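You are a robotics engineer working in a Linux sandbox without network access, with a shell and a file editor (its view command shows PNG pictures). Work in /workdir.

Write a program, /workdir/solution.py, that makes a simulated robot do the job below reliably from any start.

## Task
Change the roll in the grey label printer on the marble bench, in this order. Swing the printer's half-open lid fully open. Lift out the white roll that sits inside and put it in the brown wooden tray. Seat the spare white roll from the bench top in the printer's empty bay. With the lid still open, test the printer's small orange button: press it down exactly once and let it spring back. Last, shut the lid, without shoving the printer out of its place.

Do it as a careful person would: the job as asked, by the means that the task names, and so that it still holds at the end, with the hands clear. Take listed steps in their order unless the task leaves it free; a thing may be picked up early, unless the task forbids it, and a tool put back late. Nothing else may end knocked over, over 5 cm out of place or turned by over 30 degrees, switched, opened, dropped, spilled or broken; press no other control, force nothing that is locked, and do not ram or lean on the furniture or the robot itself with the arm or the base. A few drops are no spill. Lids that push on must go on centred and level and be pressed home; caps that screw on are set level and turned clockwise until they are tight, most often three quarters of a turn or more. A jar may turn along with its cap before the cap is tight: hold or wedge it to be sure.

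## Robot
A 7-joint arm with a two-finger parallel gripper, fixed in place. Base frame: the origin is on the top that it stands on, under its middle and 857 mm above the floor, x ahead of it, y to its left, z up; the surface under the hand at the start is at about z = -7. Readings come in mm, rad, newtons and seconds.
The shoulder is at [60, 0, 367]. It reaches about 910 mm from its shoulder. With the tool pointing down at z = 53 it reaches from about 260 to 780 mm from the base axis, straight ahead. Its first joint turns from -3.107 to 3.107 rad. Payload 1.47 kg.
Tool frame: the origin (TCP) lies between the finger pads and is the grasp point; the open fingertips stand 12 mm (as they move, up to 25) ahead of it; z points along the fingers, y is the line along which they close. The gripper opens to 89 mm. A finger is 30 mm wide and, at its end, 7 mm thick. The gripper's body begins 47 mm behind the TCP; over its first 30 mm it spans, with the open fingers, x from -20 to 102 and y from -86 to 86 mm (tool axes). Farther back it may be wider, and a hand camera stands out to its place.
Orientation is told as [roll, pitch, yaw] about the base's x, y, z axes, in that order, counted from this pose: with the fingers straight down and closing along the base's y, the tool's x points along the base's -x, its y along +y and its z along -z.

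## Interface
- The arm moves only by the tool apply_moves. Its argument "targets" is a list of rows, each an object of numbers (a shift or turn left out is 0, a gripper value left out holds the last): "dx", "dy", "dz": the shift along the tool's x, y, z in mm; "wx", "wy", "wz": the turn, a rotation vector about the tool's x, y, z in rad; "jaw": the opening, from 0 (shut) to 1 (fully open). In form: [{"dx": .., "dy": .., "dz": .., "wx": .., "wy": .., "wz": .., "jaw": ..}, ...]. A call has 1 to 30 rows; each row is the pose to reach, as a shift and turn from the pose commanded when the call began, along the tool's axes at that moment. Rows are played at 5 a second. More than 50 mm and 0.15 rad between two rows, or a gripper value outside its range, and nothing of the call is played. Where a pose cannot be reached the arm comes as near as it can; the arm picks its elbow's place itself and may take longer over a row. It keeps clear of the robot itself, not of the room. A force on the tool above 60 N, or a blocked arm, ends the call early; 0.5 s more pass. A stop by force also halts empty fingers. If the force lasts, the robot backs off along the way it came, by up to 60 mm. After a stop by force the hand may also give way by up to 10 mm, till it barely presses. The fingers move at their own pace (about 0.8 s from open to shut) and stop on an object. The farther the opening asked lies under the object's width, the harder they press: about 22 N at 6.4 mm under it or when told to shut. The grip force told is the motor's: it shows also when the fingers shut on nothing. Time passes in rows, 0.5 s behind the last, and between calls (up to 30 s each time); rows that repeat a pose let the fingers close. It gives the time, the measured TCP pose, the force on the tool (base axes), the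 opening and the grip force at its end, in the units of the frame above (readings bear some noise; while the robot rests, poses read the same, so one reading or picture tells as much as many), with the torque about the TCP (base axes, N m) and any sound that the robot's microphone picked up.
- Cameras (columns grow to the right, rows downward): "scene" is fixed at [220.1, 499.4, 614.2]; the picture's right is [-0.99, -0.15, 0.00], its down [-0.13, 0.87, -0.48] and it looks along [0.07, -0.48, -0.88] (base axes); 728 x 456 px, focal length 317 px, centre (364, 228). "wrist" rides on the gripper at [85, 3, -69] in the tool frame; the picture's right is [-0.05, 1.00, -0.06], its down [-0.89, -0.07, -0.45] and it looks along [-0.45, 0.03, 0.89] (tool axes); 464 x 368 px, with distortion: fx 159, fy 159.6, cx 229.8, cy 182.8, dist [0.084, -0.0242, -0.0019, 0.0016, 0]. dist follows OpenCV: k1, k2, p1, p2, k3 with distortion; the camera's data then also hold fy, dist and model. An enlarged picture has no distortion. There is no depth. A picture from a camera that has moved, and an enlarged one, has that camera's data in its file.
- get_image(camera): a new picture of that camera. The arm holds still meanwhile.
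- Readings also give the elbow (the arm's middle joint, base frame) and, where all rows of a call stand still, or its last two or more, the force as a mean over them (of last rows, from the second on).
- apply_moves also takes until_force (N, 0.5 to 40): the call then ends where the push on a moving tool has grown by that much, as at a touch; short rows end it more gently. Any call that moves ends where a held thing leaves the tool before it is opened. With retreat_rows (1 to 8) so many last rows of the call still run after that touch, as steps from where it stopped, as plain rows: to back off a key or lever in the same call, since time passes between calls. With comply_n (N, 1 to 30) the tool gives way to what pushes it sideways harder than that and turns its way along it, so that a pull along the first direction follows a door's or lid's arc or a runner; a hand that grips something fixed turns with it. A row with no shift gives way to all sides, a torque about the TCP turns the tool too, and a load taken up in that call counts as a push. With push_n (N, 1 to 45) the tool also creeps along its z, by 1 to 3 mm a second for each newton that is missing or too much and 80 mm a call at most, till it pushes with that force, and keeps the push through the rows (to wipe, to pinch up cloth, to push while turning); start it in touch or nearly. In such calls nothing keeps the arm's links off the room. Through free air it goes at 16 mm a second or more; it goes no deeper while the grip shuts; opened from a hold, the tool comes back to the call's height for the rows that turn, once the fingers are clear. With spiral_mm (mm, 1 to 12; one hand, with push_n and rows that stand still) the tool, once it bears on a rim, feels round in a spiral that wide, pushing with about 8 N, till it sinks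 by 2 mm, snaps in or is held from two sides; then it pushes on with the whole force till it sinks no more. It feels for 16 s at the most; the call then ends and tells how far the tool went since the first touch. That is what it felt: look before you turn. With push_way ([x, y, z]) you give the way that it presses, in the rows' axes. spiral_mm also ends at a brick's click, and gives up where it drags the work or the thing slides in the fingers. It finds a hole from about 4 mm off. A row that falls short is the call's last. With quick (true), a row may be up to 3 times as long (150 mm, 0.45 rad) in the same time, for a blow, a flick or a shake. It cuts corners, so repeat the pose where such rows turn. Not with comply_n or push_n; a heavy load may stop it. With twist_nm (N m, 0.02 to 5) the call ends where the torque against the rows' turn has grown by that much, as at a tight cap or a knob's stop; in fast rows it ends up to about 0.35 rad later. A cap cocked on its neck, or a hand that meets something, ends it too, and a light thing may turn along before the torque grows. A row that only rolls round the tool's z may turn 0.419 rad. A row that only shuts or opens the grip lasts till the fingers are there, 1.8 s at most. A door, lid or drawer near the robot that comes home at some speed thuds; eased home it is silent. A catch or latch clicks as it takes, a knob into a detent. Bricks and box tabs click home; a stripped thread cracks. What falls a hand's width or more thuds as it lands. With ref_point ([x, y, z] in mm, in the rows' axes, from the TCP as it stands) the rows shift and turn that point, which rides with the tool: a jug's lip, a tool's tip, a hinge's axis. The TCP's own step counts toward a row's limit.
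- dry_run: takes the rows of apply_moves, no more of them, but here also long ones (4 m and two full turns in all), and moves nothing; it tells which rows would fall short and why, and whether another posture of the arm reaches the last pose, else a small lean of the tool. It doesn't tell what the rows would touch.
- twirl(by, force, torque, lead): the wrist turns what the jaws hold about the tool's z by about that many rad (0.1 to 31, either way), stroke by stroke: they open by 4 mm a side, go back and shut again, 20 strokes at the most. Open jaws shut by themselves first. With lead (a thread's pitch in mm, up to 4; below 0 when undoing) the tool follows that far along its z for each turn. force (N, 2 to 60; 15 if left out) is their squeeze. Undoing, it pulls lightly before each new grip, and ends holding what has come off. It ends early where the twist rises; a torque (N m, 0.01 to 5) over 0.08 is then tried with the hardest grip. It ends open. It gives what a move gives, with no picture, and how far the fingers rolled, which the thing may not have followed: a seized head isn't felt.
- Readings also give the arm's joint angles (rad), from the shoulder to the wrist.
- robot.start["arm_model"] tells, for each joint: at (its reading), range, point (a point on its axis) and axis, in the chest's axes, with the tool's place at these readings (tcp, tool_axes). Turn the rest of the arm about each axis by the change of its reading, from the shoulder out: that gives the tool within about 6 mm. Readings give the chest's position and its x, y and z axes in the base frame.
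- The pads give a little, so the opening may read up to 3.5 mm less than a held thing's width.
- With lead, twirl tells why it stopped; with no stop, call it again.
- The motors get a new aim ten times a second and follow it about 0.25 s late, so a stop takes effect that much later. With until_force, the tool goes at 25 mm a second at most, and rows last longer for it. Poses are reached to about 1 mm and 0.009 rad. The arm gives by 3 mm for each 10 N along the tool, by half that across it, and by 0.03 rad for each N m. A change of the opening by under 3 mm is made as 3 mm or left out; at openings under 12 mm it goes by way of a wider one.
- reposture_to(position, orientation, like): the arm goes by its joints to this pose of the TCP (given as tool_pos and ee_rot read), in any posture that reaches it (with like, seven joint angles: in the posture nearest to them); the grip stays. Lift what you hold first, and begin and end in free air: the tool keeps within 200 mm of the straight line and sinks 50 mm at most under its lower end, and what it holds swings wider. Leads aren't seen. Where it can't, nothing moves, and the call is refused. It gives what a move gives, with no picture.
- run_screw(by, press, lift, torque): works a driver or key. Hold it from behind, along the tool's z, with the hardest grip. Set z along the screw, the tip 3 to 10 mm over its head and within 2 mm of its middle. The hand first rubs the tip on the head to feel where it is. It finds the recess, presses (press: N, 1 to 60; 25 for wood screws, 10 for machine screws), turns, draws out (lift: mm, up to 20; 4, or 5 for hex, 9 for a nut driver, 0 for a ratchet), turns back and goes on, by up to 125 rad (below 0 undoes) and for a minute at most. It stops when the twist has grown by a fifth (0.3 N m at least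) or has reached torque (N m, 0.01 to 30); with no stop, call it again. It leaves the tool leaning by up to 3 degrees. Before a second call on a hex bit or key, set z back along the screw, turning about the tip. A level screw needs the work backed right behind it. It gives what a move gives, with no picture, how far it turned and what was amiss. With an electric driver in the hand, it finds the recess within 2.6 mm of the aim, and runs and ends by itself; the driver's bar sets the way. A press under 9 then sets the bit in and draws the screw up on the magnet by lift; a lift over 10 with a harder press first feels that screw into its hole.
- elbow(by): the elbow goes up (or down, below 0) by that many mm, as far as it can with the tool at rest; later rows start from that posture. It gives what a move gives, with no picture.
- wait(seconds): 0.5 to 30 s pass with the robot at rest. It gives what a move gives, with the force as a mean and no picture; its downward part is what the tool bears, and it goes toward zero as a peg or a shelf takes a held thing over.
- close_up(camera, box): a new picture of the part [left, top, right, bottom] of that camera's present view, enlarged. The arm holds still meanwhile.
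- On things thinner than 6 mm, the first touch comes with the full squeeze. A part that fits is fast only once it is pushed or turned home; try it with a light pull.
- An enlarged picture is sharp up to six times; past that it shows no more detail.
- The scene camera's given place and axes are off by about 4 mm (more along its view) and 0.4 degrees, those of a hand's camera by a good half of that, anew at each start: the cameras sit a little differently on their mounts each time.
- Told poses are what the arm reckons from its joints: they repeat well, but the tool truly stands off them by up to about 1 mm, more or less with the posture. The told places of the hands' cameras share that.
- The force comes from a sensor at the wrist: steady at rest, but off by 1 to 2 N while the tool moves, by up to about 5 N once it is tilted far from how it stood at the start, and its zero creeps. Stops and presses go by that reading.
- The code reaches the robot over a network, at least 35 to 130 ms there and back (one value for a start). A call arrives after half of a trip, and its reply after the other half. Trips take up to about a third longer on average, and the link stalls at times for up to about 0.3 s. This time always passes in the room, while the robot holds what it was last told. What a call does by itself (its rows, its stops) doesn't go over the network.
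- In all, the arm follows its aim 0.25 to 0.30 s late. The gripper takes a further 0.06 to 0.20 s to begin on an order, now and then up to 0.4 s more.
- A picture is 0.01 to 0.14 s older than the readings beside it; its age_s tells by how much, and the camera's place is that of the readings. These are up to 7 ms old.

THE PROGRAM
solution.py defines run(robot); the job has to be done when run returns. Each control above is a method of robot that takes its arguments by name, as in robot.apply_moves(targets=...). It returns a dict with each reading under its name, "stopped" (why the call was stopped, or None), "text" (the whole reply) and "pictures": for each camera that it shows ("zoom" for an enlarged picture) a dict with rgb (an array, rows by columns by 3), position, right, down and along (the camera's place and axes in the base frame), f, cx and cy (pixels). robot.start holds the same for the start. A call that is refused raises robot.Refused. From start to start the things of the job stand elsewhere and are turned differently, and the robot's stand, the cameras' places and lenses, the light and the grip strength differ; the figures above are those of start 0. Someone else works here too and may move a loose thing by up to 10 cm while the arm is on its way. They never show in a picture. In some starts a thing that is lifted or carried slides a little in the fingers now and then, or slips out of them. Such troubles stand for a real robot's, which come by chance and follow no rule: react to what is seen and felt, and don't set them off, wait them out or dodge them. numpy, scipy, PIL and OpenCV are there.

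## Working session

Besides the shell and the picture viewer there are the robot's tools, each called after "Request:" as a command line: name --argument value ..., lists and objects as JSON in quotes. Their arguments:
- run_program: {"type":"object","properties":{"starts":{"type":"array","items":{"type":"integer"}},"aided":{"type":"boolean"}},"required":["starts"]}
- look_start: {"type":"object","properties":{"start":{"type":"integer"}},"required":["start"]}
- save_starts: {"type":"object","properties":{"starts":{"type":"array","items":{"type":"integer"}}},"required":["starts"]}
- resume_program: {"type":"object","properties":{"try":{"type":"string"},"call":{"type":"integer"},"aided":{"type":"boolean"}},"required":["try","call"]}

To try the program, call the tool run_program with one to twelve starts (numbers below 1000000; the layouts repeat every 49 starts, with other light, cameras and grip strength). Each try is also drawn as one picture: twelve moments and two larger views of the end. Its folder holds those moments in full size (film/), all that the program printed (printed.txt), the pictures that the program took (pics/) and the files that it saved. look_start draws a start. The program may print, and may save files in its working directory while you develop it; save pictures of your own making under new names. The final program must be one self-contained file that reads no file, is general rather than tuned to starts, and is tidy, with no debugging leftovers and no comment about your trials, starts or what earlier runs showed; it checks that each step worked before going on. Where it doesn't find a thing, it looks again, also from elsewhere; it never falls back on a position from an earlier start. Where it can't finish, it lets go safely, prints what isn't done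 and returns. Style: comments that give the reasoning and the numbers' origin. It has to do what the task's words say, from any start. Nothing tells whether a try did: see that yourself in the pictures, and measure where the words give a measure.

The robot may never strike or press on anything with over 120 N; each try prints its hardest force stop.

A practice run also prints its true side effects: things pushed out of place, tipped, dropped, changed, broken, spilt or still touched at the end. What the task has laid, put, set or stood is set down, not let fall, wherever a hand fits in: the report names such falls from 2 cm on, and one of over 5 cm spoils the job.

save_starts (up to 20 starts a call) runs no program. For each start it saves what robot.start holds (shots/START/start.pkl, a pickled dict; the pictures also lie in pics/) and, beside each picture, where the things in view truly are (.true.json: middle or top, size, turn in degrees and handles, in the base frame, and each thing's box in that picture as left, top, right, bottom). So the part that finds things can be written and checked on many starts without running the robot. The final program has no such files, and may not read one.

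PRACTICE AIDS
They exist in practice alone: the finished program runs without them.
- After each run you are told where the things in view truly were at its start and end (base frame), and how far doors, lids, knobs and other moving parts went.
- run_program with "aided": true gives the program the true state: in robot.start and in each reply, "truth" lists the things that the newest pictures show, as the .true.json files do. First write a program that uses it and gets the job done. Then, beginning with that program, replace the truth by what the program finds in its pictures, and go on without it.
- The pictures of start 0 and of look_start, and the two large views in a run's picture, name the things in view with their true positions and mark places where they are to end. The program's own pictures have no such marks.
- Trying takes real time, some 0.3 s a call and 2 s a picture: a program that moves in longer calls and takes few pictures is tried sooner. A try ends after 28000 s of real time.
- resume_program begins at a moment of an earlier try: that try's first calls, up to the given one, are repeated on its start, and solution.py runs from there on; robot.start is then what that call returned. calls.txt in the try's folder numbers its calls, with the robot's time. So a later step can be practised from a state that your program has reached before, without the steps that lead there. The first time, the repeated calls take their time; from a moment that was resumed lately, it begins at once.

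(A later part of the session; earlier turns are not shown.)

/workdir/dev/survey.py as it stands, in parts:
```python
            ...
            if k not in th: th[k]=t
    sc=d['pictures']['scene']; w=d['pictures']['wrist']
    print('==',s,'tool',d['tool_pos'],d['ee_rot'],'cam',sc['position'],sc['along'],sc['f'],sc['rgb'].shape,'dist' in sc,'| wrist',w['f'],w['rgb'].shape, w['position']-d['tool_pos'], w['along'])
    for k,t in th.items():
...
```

```bash
cd /workdir; cat > dev/common.py <<'E'
import pickle, json, numpy as np, glob, os, cv2
np.set_printoptions(precision=2, suppress=True, linewidth=200)
def load(s):
    d=pickle.load(open(f'/workdir/shots/{s}/start.pkl','rb'))
    th={}
    for c in ('scene','wrist'):
        for t in json.load(open(f'/workdir/shots/{s}/pics/000_{c}.true.json'))['things']:
            k=(t['name'],tuple(t.get('centre',t.get('top'))))
            if k not in th: th[k]=t
    return d,list(th.values())
def starts(): return sorted(int(x) for x in os.listdir('/workdir/shots'))
E
cat > dev/survey2.py <<'E'
from common import *
from collections import defaultdict
rel=defaultdict(list)
for s in starts():
    d,th=load(s)
    lid=[t for t in th if t['name']=='label printer lid'][0]
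    rolls=sorted([t for t in th if t['name']=='label roll'],key=lambda t:-t['centre'][2])
    yaw=np.radians(rolls[0]['yaw']+180)
    ax=np.array([np.cos(yaw),np.sin(yaw),0]); fr=np.array([-ax[1],ax[0],0]); R=np.array([ax,fr,[0,0,1]])
    p=np.array(lid['pivot']); z0=rolls[1]['foot_top_z'][0]; o=np.array([p[0],p[1],z0])
    tray=[t for t in th if t['name']=='amenity tray' and 'top' in t][0]
    print(s,'piv',p,'yaw %.0f'%np.degrees(yaw),'now',lid['now'],'z0',z0,'|tray',tray['top'],'r=%.0f'%np.hypot(*tray['top'][:2]),tray['size'],'|spare',rolls[1]['centre'],'r=%.0f'%np.hypot(*rolls[1]['centre'][:2]),rolls[1]['tilt'],'base in P',R@(-o))
    for t in th:
        k=t['name']+(' top' if 'top' in t else '')
        if t is rolls[0]: k+=' old'
        rel[k].append(R@(np.array(t.get('centre',t.get('top')))-o))
        if 'size' in t: rel[k+' size'].append(np.array(t['size']))
        if 'pivot' in t: rel[k+' pivot'].append(R@(np.array(t['pivot'])-o))
        if 'handles' in t:
            h=R@(np.array(t['handles'][0])-o)
            rel[k+' handle'].append(h)
            if t is lid:
                a=np.radians(t['now']); v=R@(np.array(t['handles'][0])-p); c=R@(np.array(t['centre'])-p)
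                f=lambda v:[v[0],v[1]*np.cos(a)+v[2]*np.sin(a),-v[1]*np.sin(a)+v[2]*np.cos(a)]
                rel['lid handle local'].append(f(v)); rel['lid centre local'].append(f(c))
for k,v in sorted(rel.items()):
    v=np.array(v); print(k,len(v),v.mean(0),v.min(0),v.max(0))
E
cd dev; python3 survey2.py; python3 - <<'E'
from common import *
S=starts()
for j in range(0,len(S),6):
    ims=[]
    for s in S[j:j+6]:
        d,th=load(s); im=d['pictures']['scene']['rgb'][:,:,::-1].copy(); cv2.putText(im,str(s),(5,25),0,1,(0,0,255),2); ims.append(im)
    while len(ims)<6: ims.append(ims[0]*0)
    cv2.imwrite(f'/workdir/pics/sheet{j//6}.png',np.vstack([np.hstack(ims[i:i+2]) for i in (0,2,4)]))
E
```

```text
0 piv [650.  -1.  95.] yaw 39 now 47.3 z0 -7.0 |tray [493.0, 483.0, -1.0] r=690 [221.0, 157.0] |spare [619.0, 280.0, 18.0] r=679 0 base in P [-504.52  409.84    7.  ]
1 piv [ 546. -394.   99.] yaw 3 now 37.2 z0 -3.0 |tray [884.0, 5.0, 3.0] r=884 [219.0, 151.0] |spare [416.0, -174.0, 22.0] r=451 0 base in P [-524.63  422.04    3.  ]
2 piv [591.  40. 101.] yaw 43 now 41.6 z0 -1.0 |tray [461.0, 428.0, 5.0] r=629 [233.0, 140.0] |spare [195.0, 260.0, 24.0] r=325 0 base in P [-459.51  373.81    1.  ]
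3 piv [654.  76. 102.] yaw 47 now 51.4 z0 0.0 |tray [620.0, 348.0, 7.0] r=711 [218.0, 136.0] |spare [173.0, 316.0, 25.0] r=360 0 base in P [-501.61  426.47    0.  ]
4 piv [611.  35.  93.] yaw 43 now 47.6 z0 -9.0 |tray [448.0, 510.0, -3.0] r=679 [238.0, 148.0] |spare [292.0, 352.0, 16.0] r=457 0 base in P [-470.73  391.1     9.  ]
5 piv [639.  76.  96.] yaw 43 now 49.1 z0 -6.0 |tray [371.0, 465.0, -1.0] r=595 [219.0, 149.0] |spare [327.0, 56.0, 19.0] r=332 0 base in P [-519.17  380.21    6.  ]
6 piv [649. 109.  95.] yaw 49 now 52.7 z0 -7.0 |tray [476.0, 549.0, 0.0] r=727 [241.0, 156.0] |spare [252.0, 108.0, 18.0] r=274 0 base in P [-508.05  418.3     7.  ]
7 piv [631.  36. 101.] yaw 43 now 45.0 z0 -1.0 |tray [489.0, 363.0, 5.0] r=609 [219.0, 156.0] |spare [370.0, 26.0, 24.0] r=371 0 base in P [-486.04  404.01    1.  ]
8 piv [608.  -1.  99.] yaw 41 now 53.1 z0 -3.0 |tray [590.0, 513.0, 2.0] r=782 [245.0, 142.0] |spare [345.0, 34.0, 22.0] r=347 0 base in P [-458.21  399.64    3.  ]
9 piv [688.  21.  95.] yaw 42 now 45.0 z0 -7.0 |tray [620.0, 548.0, -2.0] r=827 [253.0, 141.0] |spare [292.0, 141.0, 18.0] r=324 0 base in P [-525.34  444.76    7.  ]
10 piv [616.  58. 101.] yaw 41 now 39.8 z0 -1.0 |tray [582.0, 557.0, 4.0] r=806 [219.0, 136.0] |spare [189.0, 220.0, 24.0] r=290 0 base in P [-502.95  360.36    1.  ]
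11 piv [622.  52.  94.] yaw 44 now 38.2 z0 -8.0 |tray [487.0, 456.0, -2.0] r=667 [251.0, 146.0] |spare [278.0, 406.0, 17.0] r=492 0 base in P [-483.55  394.67    8.  ]
12 piv [ 485. -372.   96.] yaw 2 now 38.5 z0 -6.0 |tray [695.0, 60.0, 0.0] r=698 [247.0, 149.0] |spare [534.0, -111.0, 19.0] r=545 0 base in P [-471.72  388.7     6.  ]
13 piv [638. 175.  99.] yaw 51 now 42.8 z0 -3.0 |tray [537.0, 614.0, 3.0] r=816 [228.0, 139.0] |spare [295.0, 458.0, 22.0] r=545 0 base in P [-537.51  385.69    3.  ]
14 piv [679.  15.  95.] yaw 40 now 37.4 z0 -7.0 |tray [637.0, 525.0, 0.0] r=825 [242.0, 144.0] |spare [407.0, 333.0, 18.0] r=526 0 base in P [-529.79  424.96    7.  ]
15 piv [638.  31.  93.] yaw 39 now 45.0 z0 -9.0 |tray [627.0, 345.0, -3.0] r=716 [224.0, 158.0] |spare [236.0, 220.0, 16.0] r=323 0 base in P [-515.33  377.41    9.  ]
16 piv [610.  19.  99.] yaw 39 now 38.2 z0 -3.0 |tray [594.0, 555.0, 3.0] r=813 [232.0, 157.0] |spare [217.0, 197.0, 22.0] r=293 0 base in P [-486.02  369.12    3.  ]
17 piv [671. 102.  93.] yaw 49 now 51.3 z0 -9.0 |tray [587.0, 577.0, -3.0] r=823 [224.0, 142.0] |spare [333.0, 339.0, 16.0] r=475 0 base in P [-517.2   439.49    9.  ]
18 piv [650.  75. 101.] yaw 50 now 39.8 z0 -1.0 |tray [534.0, 559.0, 5.0] r=773 [228.0, 155.0] |spare [438.0, 250.0, 24.0] r=504 0 base in P [-475.27  449.72    1.  ]
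19 piv [645. 118.  94.] yaw 47 now 42.3 z0 -8.0 |tray [487.0, 558.0, -2.0] r=741 [253.0, 144.0] |spare [189.0, 205.0, 17.0] r=279 0 base in P [-526.19  391.25    8.  ]
20 piv [640.  43.  98.] yaw 43 now 39.8 z0 -4.0 |tray [418.0, 368.0, 2.0] r=557 [227.0, 139.0] |spare [344.0, 112.0, 21.0] r=362 0 base in P [-497.39  405.03    4.  ]
21 piv [609. 136. 101.] yaw 51 now 49.7 z0 -1.0 |tray [439.0, 522.0, 5.0] r=682 [231.0, 148.0] |spare [368.0, 99.0, 24.0] r=381 0 base in P [-488.95  387.69    1.  ]
22 piv [638.  76.  94.] yaw 47 now 38.4 z0 -8.0 |tray [456.0, 426.0, -2.0] r=624 [255.0, 139.0] |spare [362.0, 55.0, 17.0] r=366 0 base in P [-490.7   414.77    8.  ]
23 piv [631. 106.  93.] yaw 49 now 49.3 z0 -9.0 |tray [543.0, 609.0, -2.0] r=816 [250.0, 135.0] |spare [331.0, 517.0, 16.0] r=614 0 base in P [-493.97  406.68    9.  ]
24 piv [685.  42. 101.] yaw 43 now 47.6 z0 -1.0 |tray [659.0, 365.0, 5.0] r=753 [229.0, 137.0] |spare [362.0, 107.0, 24.0] r=377 0 base in P [-529.62  436.45    1.  ]
25 piv [ 528. -341.   99.] yaw 3 now 47.6 z0 -3.0 |tray [670.0, 124.0, 3.0] r=681 [237.0, 144.0] |spare [491.0, 20.0, 22.0] r=491 0 base in P [-509.43  368.17    3.  ]
26 piv [617. 175. 100.] yaw 50 now 37.2 z0 -2.0 |tray [363.0, 427.0, 4.0] r=560 [237.0, 152.0] |spare [192.0, 290.0, 23.0] r=348 0 base in P [-530.66  360.16    2.  ]
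27 piv [637.  -1.  96.] yaw 45 now 45.0 z0 -6.0 |tray [446.0, 460.0, 1.0] r=641 [230.0, 154.0] |spare [455.0, 17.0, 19.0] r=455 0 base in P [-449.72  451.13    6.  ]
28 piv [605.  53.  96.] yaw 44 now 47.8 z0 -6.0 |tray [438.0, 446.0, 0.0] r=625 [229.0, 135.0] |spare [274.0, 324.0, 19.0] r=424 0 base in P [-472.02  382.14    6.  ]
29 piv [570.  85.  98.] yaw 48 now 36.6 z0 -4.0 |tray [356.0, 445.0, 2.0] r=570 [224.0, 155.0] |spare [299.0, 48.0, 21.0] r=303 0 base in P [-444.57  366.72    4.  ]
30 piv [  69. -667.   94.] yaw 318 now 38.3 z0 -8.0 |tray [613.0, -637.0, -2.0] r=884 [253.0, 137.0] |spare [235.0, -478.0, 17.0] r=533 0 base in P [-497.59  449.51    8.  ]
31 piv [681.  -4.  96.] yaw 40 now 39.7 z0 -6.0 |tray [431.0, 383.0, 0.0] r=577 [237.0, 138.0] |spare [397.0, 33.0, 19.0] r=398 0 base in P [-519.11  440.8     6.  ]
32 piv [ 489. -371.   98.] yaw 6 now 52.6 z0 -4.0 |tray [760.0, 69.0, 2.0] r=763 [225.0, 140.0] |spare [238.0, -141.0, 21.0] r=277 0 base in P [-447.54  420.08    4.  ]
33 piv [638.  39.  93.] yaw 40 now 37.1 z0 -9.0 |tray [615.0, 583.0, -4.0] r=847 [225.0, 151.0] |spare [339.0, 355.0, 16.0] r=491 0 base in P [-513.81  380.22    9.  ]
34 piv [ 154. -549.   94.] yaw 321 now 52.3 z0 -8.0 |tray [747.0, -438.0, -1.0] r=866 [238.0, 143.0] |spare [218.0, -58.0, 17.0] r=226 0 base in P [-465.18  329.74    8.  ]
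35 piv [668.  61.  92.] yaw 46 now 50.1 z0 -10.0 |tray [616.0, 583.0, -4.0] r=848 [234.0, 148.0] |spare [631.0, 251.0, 15.0] r=679 0 base in P [-507.91  438.14   10.  ]
36 piv [670.  74.  93.] yaw 45 now 49.7 z0 -9.0 |tray [610.0, 538.0, -4.0] r=813 [223.0, 152.0] |spare [495.0, 281.0, 16.0] r=569 0 base in P [-526.09  421.44    9.  ]
37 piv [679.  24. 100.] yaw 42 now 45.0 z0 -2.0 |tray [472.0, 451.0, 5.0] r=653 [246.0, 150.0] |spare [365.0, 254.0, 23.0] r=445 0 base in P [-520.65  436.5     2.  ]
38 piv [610. 164.  94.] yaw 50 now 45.0 z0 -8.0 |tray [473.0, 722.0, -2.0] r=863 [219.0, 150.0] |spare [366.0, 180.0, 17.0] r=408 0 base in P [-517.73  361.87    8.  ]
amenity tray 4 [123.3  398.96  12.5 ] [ 57.25 210.37  11.  ] [190.92 467.27  14.  ]
amenity tray size 4 [249.25 168.25  24.75] [240. 159.  23.] [262. 179.  27.]
amenity tray top 39 [227.75 397.38   6.03] [ 29.78 210.37   5.  ] [390.99 474.94   7.  ]
amenity tray top size 39 [233.41 145.97] [218. 135.] [255. 158.]
battery charger 1 [-460.57  -36.95   36.  ] [-460.57  -36.95   36.  ] [-460.57  -36.95   36.  ]
battery charger contact cover 5 [-460.12  -68.5    77.4 ] [-460.71  -73.17   77.  ] [-459.44  -65.45   78.  ]
battery charger contact cover handle 5 [-460.41  -45.63   77.4 ] [-460.85  -50.52   77.  ] [-460.15  -42.79   78.  ]
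battery charger contact cover pivot 5 [-460.49  -89.74   77.4 ] [-461.15  -94.57   77.  ] [-459.93  -86.71   78.  ]
battery charger plug 4 [-470.44 -191.03  170.  ] [-471.44 -195.72  170.  ] [-468.6  -188.02  170.  ]
battery charger plug size 4 [36. 40. 43.] [36. 40. 43.] [36. 40. 43.]
battery charger size 1 [100. 110.  72.] [100. 110.  72.] [100. 110.  72.]
hand cream tube 44 [-421.47 -101.08  535.89] [-521.16 -137.62  532.  ] [-380.17  -68.15  541.  ]
hand cream tube size 44 [ 38.89  26.23 111.91] [ 37.  25. 105.] [ 42.  28. 121.]
label printer 12 [ 0.08 95.98 50.  ] [-1.36 95.48 50.  ] [ 1.07 96.9  50.  ]
label printer bay top 3 [-0.05 56.05 26.  ] [-0.92 55.85 26.  ] [ 1.24 56.22 26.  ]
label printer bay top size 3 [100.  90.] [100.  90.] [100.  90.]
label printer cord 4 [ 17.55 -96.85  46.75] [ 17.26 -97.38  46.  ] [ 17.84 -95.9   47.  ]
label printer lid 39 [ -0.1   36.25 146.15] [ -1.18  29.07 141.  ] [  0.86  41.87 151.  ]
label printer lid handle 39 [ -0.06  83.9  191.23] [ -1.36  70.18 179.  ] [  1.11  95.66 203.  ]
label printer lid pivot 39 [  0.   0. 102.] [  0.   0. 102.] [  0.   0. 102.]
label printer plug 8 [   9.89 -192.13  170.  ] [   8.29 -192.8   170.  ] [  11.19 -191.39  170.  ]
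label printer plug size 8 [36. 40. 43.] [36. 40. 43.] [36. 40. 43.]
label printer size 12 [120. 190. 100.] [120. 190. 100.] [120. 190. 100.]
label roll 39 [-107.99  318.37   25.  ] [-261.21  141.42   25.  ] [152.75 515.46  25.  ]
label roll old 39 [-0.1  55.96 51.  ] [-1.24 55.15 51.  ] [ 1.24 56.73 51.  ]
label roll old size 39 [60. 60. 50.] [60. 60. 50.] [60. 60. 50.]
label roll size 39 [60. 60. 50.] [60. 60. 50.] [60. 60. 50.]
lid centre local 39 [-0.1  57.04  6.2 ] [-1.18 55.97  5.05] [ 0.86 57.72  7.04]
lid handle local 39 [ -0.06 122.92   5.05] [ -1.36 122.23   4.47] [  1.11 123.85   5.87]
mini lotion bottle 14 [204.74 -73.86 520.93] [ 187.08 -139.28  518.  ] [246.49 -66.56 523.  ]
mini lotion bottle size 14 [31.43 31.43 82.07] [29. 29. 76.] [33. 33. 88.]
mini shampoo bottle 15 [-330.33   87.57   41.33] [-393.77   60.98   39.  ] [-282.92  106.23   44.  ]
mini shampoo bottle size 15 [32.07 32.07 82.67] [29. 29. 77.] [33. 33. 88.]
print button 27 [-36.14 134.29  75.  ] [-38.25 133.64  75.  ] [-34.87 135.01  75.  ]
print button handle 27 [-36.07 137.29  75.  ] [-37.42 136.52  75.  ] [-34.84 138.55  75.  ]
rechargeable battery 5 [-430.02  136.29   25.  ] [-431.35  133.12   25.  ] [-429.44  138.19   25.  ]
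rechargeable battery size 5 [14. 14. 50.] [14. 14. 50.] [14. 14. 50.]
sun cream tube 9 [-594.82  -94.39  536.  ] [-655.9  -136.19  532.  ] [-585.52  -70.75  539.  ]
sun cream tube size 9 [ 39.56  26.78 112.56] [ 37.  25. 105.] [ 42.  28. 119.]
toothbrush charger plug 1 [ 170.05 -191.54  170.  ] [ 170.05 -191.54  170.  ] [ 170.05 -191.54  170.  ]
toothbrush charger plug size 1 [36. 40. 43.] [36. 40. 43.] [36. 40. 43.]
toothpaste tube 83 [-225.89 -101.42  536.71] [-314.78 -137.51  532.  ] [-171.83  -70.64  541.  ]
toothpaste tube size 83 [ 39.08  26.36 113.59] [ 37.  25. 105.] [ 43.  29. 122.]
wrapped jasmine soap 12 [-308.33  211.23    8.92] [-382.07  167.29    8.  ] [-272.5   246.94   10.  ]
wrapped jasmine soap size 12 [54.42 54.42 18.  ] [51. 51. 17.] [58. 58. 19.]
```

View /workdir/pics/sheet0.png

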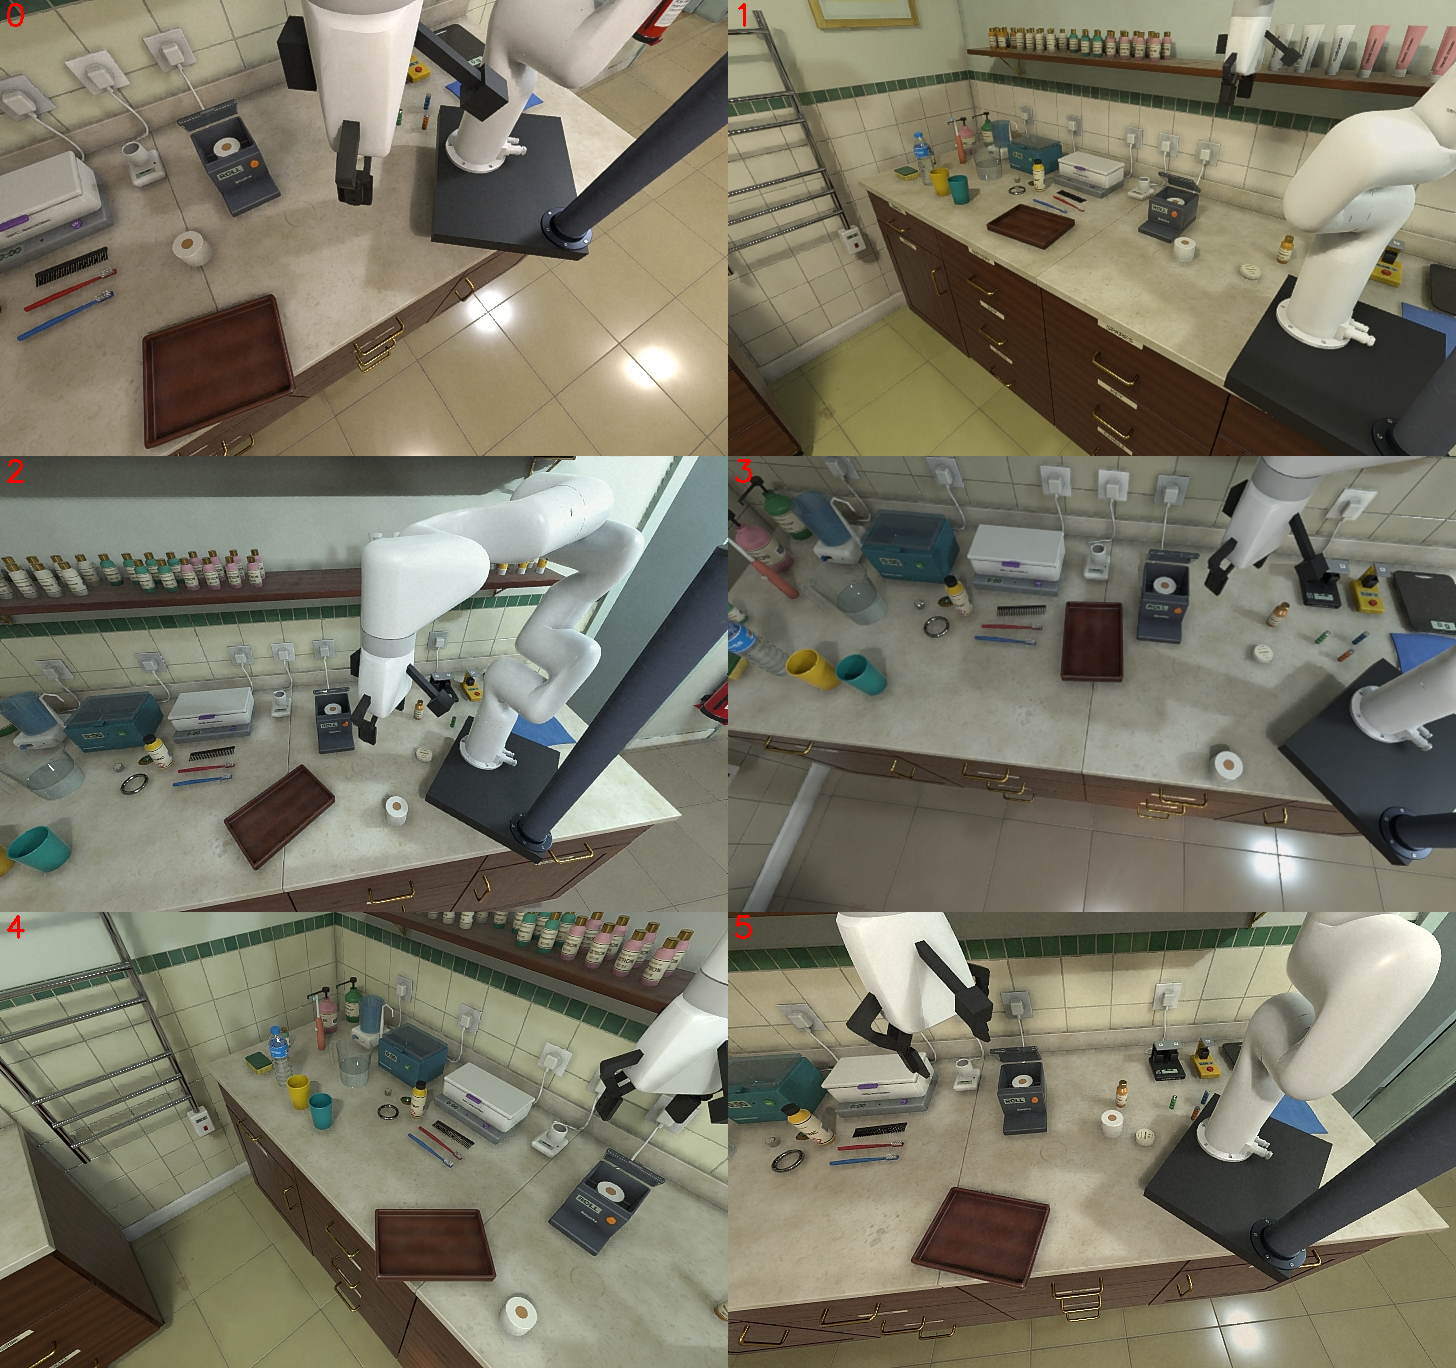

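```bash
cd /workdir/dev; python3 - <<'E'
from common import *
ims=[]
for s in [30,34,12,13,10,38]:
    d,th=load(s); im=d['pictures']['scene']['rgb'][:,:,::-1].copy(); cv2.putText(im,str(s),(5,25),0,1,(0,0,255),2); ims.append(im)
cv2.imwrite(f'/workdir/pics/sheetx.png',np.vstack([np.hstack(ims[i:i+2]) for i in (0,2,4)]))
for s in starts():
    d,th=load(s); sc=d['pictures']['scene']; w=d['pictures']['wrist']
    print(s,d['tool_pos'],d['joint angles'],sc['position'],sc['f'],'dist' in sc,w['f'],w.get('dist'),w.get('model'))
E
```

```text
0 [257.8, 288.7, 376.5] [0.778, -0.442, 0.162, 2.318, 0.072, 1.26, -2.239] [220.1 499.4 614.2] 317.2 False 159.0 [ 0.08 -0.02 -0.    0.    0.  ] radial
1 [354.1, -180.4, 457.4] [-0.735, -0.45, 0.14, 2.094, 0.059, 1.494, 2.527] [ 50.7 649.2 618.4] 358.3 False 132.5 [ 0.08 -0.   -0.   -0.    0.  ] radial
2 [220.5, 329.6, 424.3] [1.002, -0.384, 0.096, 2.14, 0.035, 1.386, -2.058] [ 50.6 649.2 780. ] 288.5 False 158.2 [ 0.1  -0.01  0.   -0.    0.  ] radial
3 [407.0, 220.0, 364.3] [0.929, -0.23, -0.332, 2.162, -0.08, 1.199, -2.506] [220.5 649.7 780.9] 337.5 False 178.7 [ 0.04 -0.01 -0.   -0.    0.  ] radial
4 [432.1, 287.5, 450.7] [0.55, -0.026, 0.106, 1.714, 0.003, 1.452, -2.487] [ 50.8 650.1 771.6] 351.2 False 189.2 [ 0.06 -0.03 -0.    0.    0.  ] radial
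5 [403.0, 349.7, 388.8] [0.668, 0.038, 0.129, 1.817, -0.007, 1.288, -2.34] [ 50.5 499.4 614.7] 285.9 False 141.2 [ 0.1  -0.01 -0.    0.    0.  ] radial
6 [368.7, -131.6, 348.9] [-1.134, -0.592, 0.609, 2.412, 0.342, 1.251, 2.423] [220.6 499.5 614.2] 270.1 False 189.3 [ 0.1  -0.04  0.    0.    0.  ] radial
7 [390.8, 30.3, 360.3] [1.258, -0.871, -0.864, 2.361, -0.625, 1.463, -2.454] [ 50.8 499.5 780. ] 277.5 False 158.1 [ 0.08 -0.01  0.   -0.    0.  ] radial
8 [513.4, 0.6, 367.9] [1.634, -0.663, -1.304, 1.967, -0.644, 1.417, -2.63] [ 50.8 649.7 777.6] 360.5 False 186.2 [ 0.06 -0.03  0.    0.    0.  ] radial
9 [380.1, 264.1, 364.0] [0.674, -0.204, 0.014, 2.15, 0.003, 1.196, -2.454] [220.6 649.8 773.5] 319.8 False 166.8 [ 0.1  -0.02  0.   -0.    0.  ] radial
10 [384.1, 78.3, 456.3] [1.408, -0.784, -0.744, 2.093, -0.503, 1.672, -2.363] [219.8 499.4 779.6] 258.9 False 202.6 [ 0.03 -0.02  0.   -0.    0.  ] radial
11 [369.4, 129.3, 414.8] [1.155, -0.607, -0.567, 2.238, -0.314, 1.442, -2.426] [220.7 499.5 612.6] 285.8 False 199.3 [ 0.08 -0.04 -0.   -0.    0.  ] radial
12 [223.0, -296.2, 357.9] [-1.168, -0.471, 0.086, 2.396, 0.042, 1.215, 2.035] [ 50.1 649.  615.1] 279.7 False 176.4 [ 0.05 -0.02  0.   -0.    0.  ] radial
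13 [365.0, 141.8, 427.8] [1.189, -0.599, -0.555, 2.197, -0.302, 1.473, -2.395] [ 50.7 499.8 777.8] 325.8 False 148.0 [ 0.06 -0.01 -0.   -0.    0.  ] radial
14 [422.0, 46.6, 441.9] [1.44, -0.771, -0.874, 2.049, -0.565, 1.637, -2.454] [ 51.  650.  774.7] 257.7 False 165.1 [ 0.1  -0.02 -0.   -0.    0.  ] radial
15 [384.0, -77.4, 391.3] [-0.461, -0.51, 0.183, 2.323, 0.091, 1.319, 2.819] [ 50.9 649.7 772.6] 312.3 False 169.9 [ 0.05 -0.02  0.    0.    0.  ] radial
16 [398.7, 306.4, 398.1] [0.663, -0.077, 0.07, 1.922, 0.005, 1.295, -2.41] [400.6 649.6 778. ] 280.5 False 173.2 [ 0.06 -0.02 -0.    0.    0.  ] radial
17 [375.4, -112.0, 423.1] [-1.618, -0.897, 0.813, 2.18, 0.609, 1.653, 2.166] [ 51.  649.8 772.1] 276.7 False 159.9 [ 0.05 -0.01  0.    0.    0.  ] radial
18 [359.6, -155.5, 445.6] [-0.606, -0.478, 0.098, 2.152, 0.044, 1.466, 2.616] [ 51.  649.8 780.3] 251.1 False 145.8 [ 0.08 -0.    0.    0.    0.  ] radial
19 [461.5, 33.6, 369.5] [1.576, -0.836, -1.105, 2.121, -0.726, 1.504, -2.431] [ 50.8 649.7 773.3] 318.5 False 174.9 [ 0.07 -0.02  0.    0.    0.  ] radial
20 [403.0, 47.3, 433.0] [1.417, -0.84, -0.829, 2.124, -0.583, 1.648, -2.405] [ 50.2 649.2 776.8] 332.8 False 150.6 [ 0.09 -0.02 -0.    0.    0.  ] radial
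21 [310.1, 434.6, 462.0] [0.986, 0.091, 0.066, 1.546, -0.005, 1.504, -2.089] [ 50.9 499.6 620.7] 324.2 False 161.3 [ 0.08 -0.02 -0.    0.    0.  ] radial
22 [395.2, -66.0, 456.8] [-1.648, -0.962, 0.824, 2.044, 0.668, 1.808, 2.231] [ 50.8 649.3 613.1] 345.2 False 156.1 [ 0.06 -0.02 -0.   -0.    0.  ] radial
23 [370.9, 126.4, 386.6] [1.189, -0.63, -0.623, 2.314, -0.358, 1.374, -2.405] [ 50.4 649.5 772.2] 282.7 False 178.0 [ 0.1  -0.03 -0.   -0.    0.  ] radial
24 [370.1, 239.0, 453.4] [0.838, -0.295, -0.15, 1.977, -0.044, 1.456, -2.443] [220.2 499.  620.3] 268.7 False 162.4 [ 0.1  0.   0.  -0.   0. ] radial
25 [368.1, 1.8, 408.6] [1.323, -1.056, -0.784, 2.274, -0.67, 1.723, -2.395] [ 49.9 649.  618.2] 315.6 False 165.9 [ 0.05 -0.02  0.    0.    0.  ] radial
26 [415.3, 182.7, 385.6] [1.234, -0.347, -0.658, 2.143, -0.218, 1.285, -2.473] [ 50.5 649.5 779.3] 356.5 False 147.2 [ 0.07 -0.02  0.    0.    0.  ] radial
27 [369.1, 333.6, 414.4] [0.712, -0.084, 0.106, 1.881, 0.009, 1.344, -2.323] [  50.1 -499.2  775.5] 277.6 False 156.6 [ 0.06 -0.01  0.    0.    0.  ] radial
28 [390.0, -36.4, 372.9] [0.855, -0.726, -0.738, 2.349, -0.471, 1.395, -2.796] [ 50.9 649.8 775.6] 307.8 False 169.6 [ 0.1  -0.03  0.    0.    0.  ] radial
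29 [366.6, 137.1, 377.1] [1.145, -0.599, -0.576, 2.342, -0.323, 1.332, -2.412] [ 50.8 649.5 777. ] 274.8 False 164.2 [ 0.09 -0.03  0.   -0.    0.  ] radial
30 [442.1, -230.2, 427.5] [-0.66, -0.115, 0.11, 1.878, 0.012, 1.377, 2.588] [399.3 499.3 613.4] 277.0 False 178.5 [ 0.04 -0.02 -0.    0.    0.  ] radial
31 [226.8, 301.2, 386.7] [0.866, -0.464, 0.164, 2.307, 0.077, 1.295, -2.15] [ 50.3 649.1 615.2] 305.4 False 171.3 [ 0.1  -0.03  0.    0.    0.  ] radial
32 [119.9, -297.3, 387.7] [-1.494, -0.609, 0.094, 2.407, 0.054, 1.342, 1.71] [400.2 499.1 776.9] 370.7 False 164.7 [ 0.09 -0.02  0.   -0.    0.  ] radial
33 [387.0, 87.8, 441.8] [1.223, -0.665, -0.67, 2.14, -0.393, 1.553, -2.47] [220.5 499.4 771.5] 321.8 False 140.0 [ 0.06 -0.    0.   -0.    0.  ] radial
34 [307.7, -345.5, 384.9] [-1.023, -0.18, 0.068, 2.066, 0.012, 1.253, 2.182] [400.1 499.  613.5] 331.7 False 184.1 [ 0.09 -0.03  0.   -0.    0.  ] radial
35 [210.7, 290.3, 440.2] [0.948, -0.518, 0.106, 2.196, 0.054, 1.459, -2.108] [ 50.8 649.9 771.4] 304.9 False 169.2 [ 0.06 -0.01 -0.    0.    0.  ] radial
36 [210.5, 339.8, 446.2] [1.021, -0.363, 0.106, 2.059, 0.038, 1.443, -2.025] [400.4 649.4 771.8] 245.2 False 133.1 [ 0.08 -0.01 -0.   -0.    0.  ] radial
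37 [370.4, -127.6, 434.6] [-0.642, -0.497, 0.192, 2.19, 0.093, 1.442, 2.656] [ 50.7 649.4 779.5] 333.7 False 167.9 [ 0.08 -0.01 -0.    0.    0.  ] radial
38 [437.8, 249.9, 378.2] [0.504, -0.084, 0.077, 1.988, 0.007, 1.237, -2.564] [ 50.6 649.4 613.5] 304.3 False 165.1 [ 0.03 -0.    0.    0.    0.  ] radial
```

View /workdir/pics/sheetx.png

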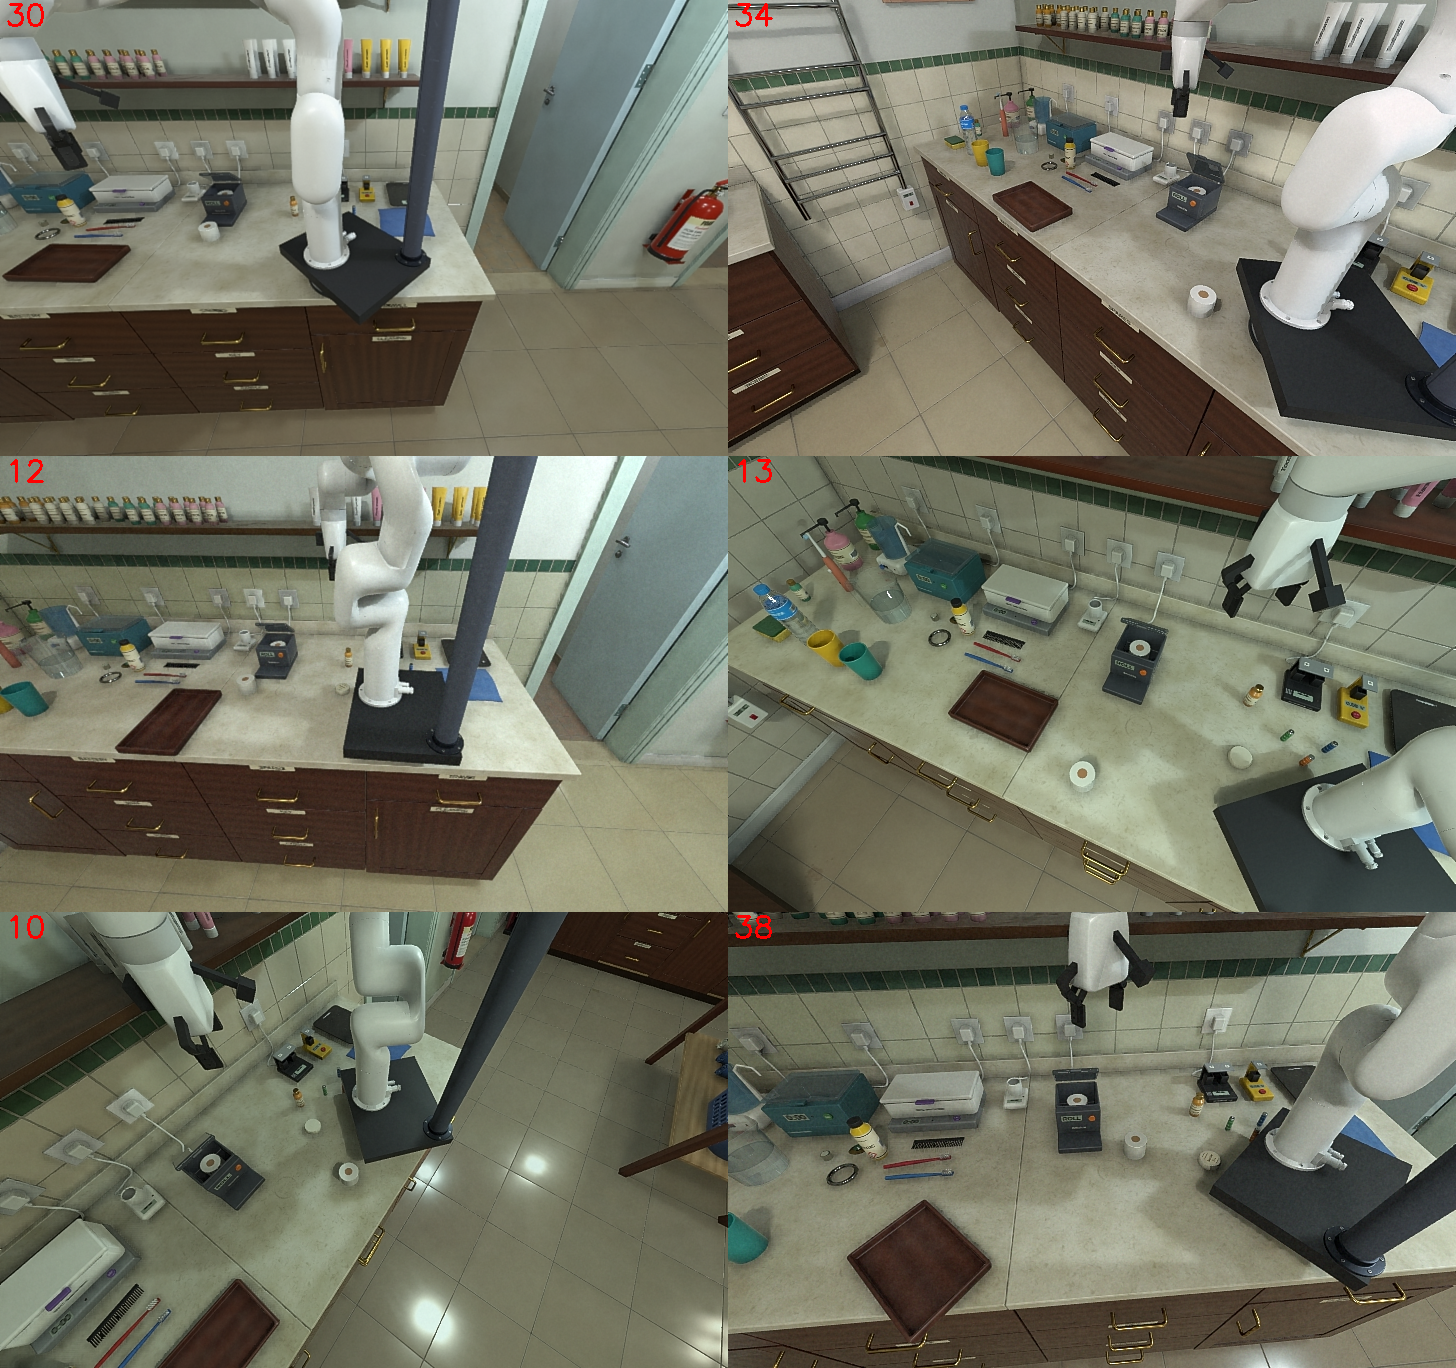

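```bash
cd /workdir; cat > dev/lib0.py <<'E'
import numpy as np, cv2, pickle
from scipy.spatial.transform import Rotation as Rot
np.set_printoptions(precision=2, suppress=True, linewidth=200)
DOWN=np.diag([-1.,1.,-1.])
def rz(a): return Rot.from_rotvec([0,0,a]).as_matrix()
def ry(a): return Rot.from_rotvec([0,a,0]).as_matrix()
def rx(a): return Rot.from_rotvec([a,0,0]).as_matrix()
rad=np.radians
def hand(heading,tilt,roll=0.):
    """fingers point along heading, tilt from straight down, camera on the upper side"""
    return rz(heading)@ry(-tilt)@np.diag([1.,-1.,-1.])@rz(roll)
class Arm:
    def __init__(s,robot):
        s.r=robot; s.take(robot.start); s.sync()
    def take(s,rep):
        s.rep=rep
        if 'tool_pos' in rep:
            s.p=np.array(rep['tool_pos'],float); s.R=Rot.from_euler('xyz',rep['ee_rot']).as_matrix()@DOWN
            s.q=np.array(rep['joint angles']); s.F=np.array(rep['contact_force']); s.gap=rep['finger_gap']
        return rep
    def sync(s): s.cp,s.cR=s.p.copy(),s.R.copy()
    def rows(s,poses,jaw=None):
        out=[]
        for p,R in poses:
            d=s.cR.T@(p-s.cp); w=Rot.from_matrix(s.cR.T@R).as_rotvec()
            r=dict(zip(('dx','dy','dz','wx','wy','wz'),map(float,[*d,*w])))
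            if jaw is not None: r['jaw']=float(np.clip(jaw/89.,0,1))
            out.append(r)
        return out
    def play(s,poses,jaw=None,**kw):
        for i in range(0,len(poses),20):
            part=poses[i:i+20]
            rep=s.take(s.r.apply_moves(targets=s.rows(part,jaw),**kw))
            s.cp,s.cR=part[-1]
            if rep['stopped']:
                print('STOP',rep['stopped']); s.sync(); break
        return rep
    def line(s,p,R=None,step=40,turn=.14,frm=None):
        p0,R0=frm or (s.cp,s.cR); R=R0 if R is None else R; p=np.array(p,float)
        w=Rot.from_matrix(R0.T@R).as_rotvec()
        n=int(max(1,np.ceil(np.linalg.norm(p-p0)/step),np.ceil(np.linalg.norm(w)/turn)))
        return [(p0+(p-p0)*k/n,R0@Rot.from_rotvec(w*k/n).as_matrix()) for k in range(1,n+1)]
    def go(s,p,R=None,step=40,jaw=None,**kw):
        return s.play(s.line(p,R,step),jaw,**kw)
    def spin(s,by):
        n=int(np.ceil(abs(by)/.14))
        return s.play([(s.cp,s.cR@rz(by*k/n)) for k in range(1,n+1)])
    def jaw(s,g): return s.play([(s.cp,s.cR)]*2,g)
def proj(pic,X):
    d=np.asarray(X,float)-pic['position']; z=d@pic['along']
    x=d@pic['right']/z; y=d@pic['down']/z
    if 'dist' in pic:
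        k1,k2,p1,p2,k3=pic['dist']; r2=x*x+y*y; g=1+k1*r2+k2*r2**2+k3*r2**3
        x,y=x*g+2*p1*x*y+p2*(r2+2*x*x),y*g+p1*(r2+2*y*y)+2*p2*x*y
    return np.stack([pic['cx']+pic['f']*x,pic['cy']+pic.get('fy',pic['f'])*y],-1)
def zoom(robot,cam,pic,X,half):
    u=proj(pic,X); h=half*pic['f']/((np.asarray(X)-pic['position'])@pic['along'])
    H,W=pic['rgb'].shape[:2]
    box=[max(0,u[0]-h),max(0,u[1]-h),min(W,u[0]+h),min(H,u[1]+h)]
    rep=robot.close_up(camera=cam,box=[int(b) for b in box]); return rep
def truthP(th):
    lid=[t for t in th if t['name']=='label printer lid'][0]
    rolls=sorted([t for t in th if t['name']=='label roll'],key=lambda t:-t['centre'][2])
    yaw=np.arctan2(lid['axis'][1],lid['axis'][0])
    return np.array(lid['pivot'])-[0,0,102],yaw,lid['now']
E
cat > dev/e1.py <<'E'
def run(robot):
    a=Arm(robot); th=robot.start['truth']; print(th)
    th=th['things'] if isinstance(th,dict) else th
    o,yaw,ang=truthP(th); P=lambda x,y,z:o+rz(yaw)@np.array([x,y,z],float)
    sc=robot.start['pictures']['scene']
    rep=zoom(robot,'scene',sc,P(0,90,90),140); print(rep['text']); print({k:(v if k!='rgb' else v.shape) for k,v in rep['pictures']['zoom'].items()},rep.keys())
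    rep=a.go(P(-100,300,330)); print(rep['text'],rep.keys(),rep['pictures'].keys())
    rep=a.spin(0.6-a.q[6]); print(rep['text'])
    h=yaw-np.pi/2
    rep=a.go(P(0,260,220),hand(h,rad(55))); print(rep['text'],a.cp-a.p)
    w=robot.get_image(camera='wrist'); print(w['text']); w=w['pictures']['wrist']
    rep=zoom(robot,'wrist',w,P(0,90,90),140); print(rep['text']); print({k:(v if k!='rgb' else v.shape) for k,v in rep['pictures']['zoom'].items()})
    zoom(robot,'scene',sc,a.p-a.R[:,2]*70,130)
    rep=a.go(P(-150,100,150),hand(yaw,rad(80))); print(rep['text'],a.cp-a.p)
    w=robot.get_image(camera='wrist')['pictures']['wrist']
    zoom(robot,'wrist',w,P(0,90,90),140)
    zoom(robot,'scene',sc,a.p-a.R[:,2]*70,130)
    rep=a.go(P(-100,300,300),hand(yaw,rad(70))); print(rep['text'],a.cp-a.p)
    zoom(robot,'scene',sc,a.p-a.R[:,2]*50,110)
    rep=a.jaw(72); print(rep['text'])
    zoom(robot,'scene',sc,a.p-a.R[:,2]*50,110)
    rep=a.jaw(0); print(rep['text'])
    zoom(robot,'scene',sc,a.p-a.R[:,2]*50,110)
    print(robot.dry_run(targets=[{'dz':100},{'dz':700}]))
E
cat dev/lib0.py dev/e1.py > solution.py
```

```text
(no output)
```

Request:
run_program --starts '[0]' --aided true

```text
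start 0: the program ran to its end; ended at 19 s after 19 calls; force stops 0; side effects: none; picture: runs/004_start0/film.png
truly, at the start (base frame, mm): label printer lid middle [628.0, 25.0, 142.0], turned to 47.3 degrees (shut 0.0, open 105.0); label roll middle [614.0, 42.0, 44.0], turned -141.0 degrees; amenity tray top [493.0, 483.0, -1.0], turned -152.0 degrees; label roll middle [619.0, 280.0, 18.0], turned 30.0 degrees; print button middle [536.0, 79.0, 68.0], slid to -0.0 (shut 0.0, open 3.0)
truly, at the end (base frame, mm): label printer lid middle [628.0, 25.0, 142.0], turned to 47.3 degrees (shut 0.0, open 105.0); label roll middle [614.0, 42.0, 44.0], turned -141.0 degrees; amenity tray top [493.0, 483.0, -1.0], turned -152.0 degrees; label roll middle [619.0, 280.0, 18.0], turned 30.0 degrees; label printer bay top [614.0, 42.0, 19.0], turned -141.0 degrees; print button middle [536.0, 79.0, 68.0], slid to -0.0 (shut 0.0, open 3.0); label printer middle [589.0, 73.0, 43.0], turned -141.0 degrees; amenity tray middle [493.0, 483.0, 5.0], turned -152.0 degrees
truly, parts that move: label printer lid turns from 0 (shut) to 105 (open) degrees: 47.3 at the start, 47.3 to 47.3 on the way, 47.3 at the end; print button slides from 0 (shut) to 3 (open) mm: -0 at the start, -0 to -0 on the way, -0 at the end; spares drawer slides from 0 (shut) to 336 (open) mm: 0 at the start, 0 to 0 on the way, 0 at the end; steriliser box start button slides from 0 (shut) to 3 (open) mm: -0 at the start, -0 to -0 on the way, -0 at the end; battery charger contact cover turns from 0 (shut) to 105 (open) degrees: -0 at the start, -0 to -0 on the way, -0 at the end
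the tool's z of: [1.745, -5.236]
chest position: [-0.2, -0.1, 367.0]
chest axes: [[1.0, 0.0, 0.0], [0.0, 1.0, 0.0], [0.0, 0.0, 1.0]] [-155.26  -93.71  -34.2 ]
time_s: 17.4
tool_pos: [536.5, 259.4, 327.1]
ee_rot: [-0.171, 1.049, 3.063]
contact_force: [-0.4, -1.6, -3.5]
mean force: [-0.42, -1.54, -3.62]
wrist_torque: [0.23, -0.49, 0.2]
finger_gap: 72.0
finger_force: 0.1
joint angles: [-1.372, 0.159, 1.958, 2.377, -2.0, 0.536, 2.265]
elbow: [113.0, -15.8, 659.9]
joints allow a turn about the tool's z of: [1.745, -5.236]
chest position: [-0.2, -0.1, 367.0]
chest axes: [[1.0, 0.0, 0.0], [0.0, 1.0, 0.0], [0.0, 0.0, 1.0]]
time_s: 19.1
tool_pos: [536.5, 259.3, 327.0]
ee_rot: [-0.171, 1.049, 3.061]
contact_force: [-0.5, -1.5, -3.4]
mean force: [-0.43, -1.51, -3.59]
wrist_torque: [0.22, -0.5, 0.18]
finger_gap: 0.0
finger_force: 17.5
joint angles: [-1.372, 0.157, 1.958, 2.377, -2.0, 0.536, 2.265]
elbow: [113.0, -15.8, 659.9]
joints allow a turn about the tool's z of: [1.745, -5.236]
chest position: [-0.2, -0.1, 367.0]
chest axes: [[1.0, 0.0, 0.0], [0.0, 1.0, 0.0], [0.0, 0.0, 1.0]]
{'stopped': None, 'text': 'would fall short: row 2 (row 2: joint 3 at its end (1 is at the shoulder); short by 303.0 mm and 0.0 rad; no clear posture reaches the last pose from here)', 'would fall short': 'row 2 (row 2: joint 3 at its end (1 is at the shoulder); short by 303.0 mm and 0.0 rad; no clear posture reaches the last pose from here)', 'truth': [{'name': 'label printer lid', 'centre': [628.0, 25.0, 142.0], 'handles': [[599.0, 60.0, 189.0]], 'moves': 'turns', 'axis': [0.77, 0.64, 0.0], 'pivot': [650.0, -1.0, 95.0], 'now': 47.3, 'shut_open': [0.0, 105.0]}, {'name': 'label roll', 'centre': [614.0, 42.0, 44.0], 'size': [60.0, 60.0, 50.0], 'yaw': -141.0, 'tilt': 0, 'foot_top_z': [19.0, 69.0]}, {'name':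 'amenity tray', 'top': [493.0, 483.0, -1.0], 'size': [221.0, 157.0], 'yaw': -152.0}, {'name': 'label roll', 'centre': [619.0, 280.0, 18.0], 'size': [60.0, 60.0, 50.0], 'yaw': 30.0, 'tilt': 0, 'foot_top_z': [-7.0, 43.0]}, {'name': 'print button', 'centre': [536.0, 79.0, 68.0], 'handles': [[535.0, 82.0, 68.0]], 'moves': 'slides', 'axis': [0.64, -0.77, 0.0], 'now': -0.0, 'shut_open': [0.0, 3.0]}, {'name': 'label printer', 'centre': [589.0, 73.0, 43.0], 'size': [120.0, 190.0, 100.0], 'yaw': -141.0, 'tilt': 0, 'foot_top_z': [-7.0, 93.0]}, {'name': 'amenity tray', 'centre': [493.0, 483.0, 5.0], 'size': [244.0, 183.0, 24.0], 'yaw': -152.0, 'tilt': 0, 'foot_top_z': [-7.0, 17.0]}], 'pictures': {}}
```

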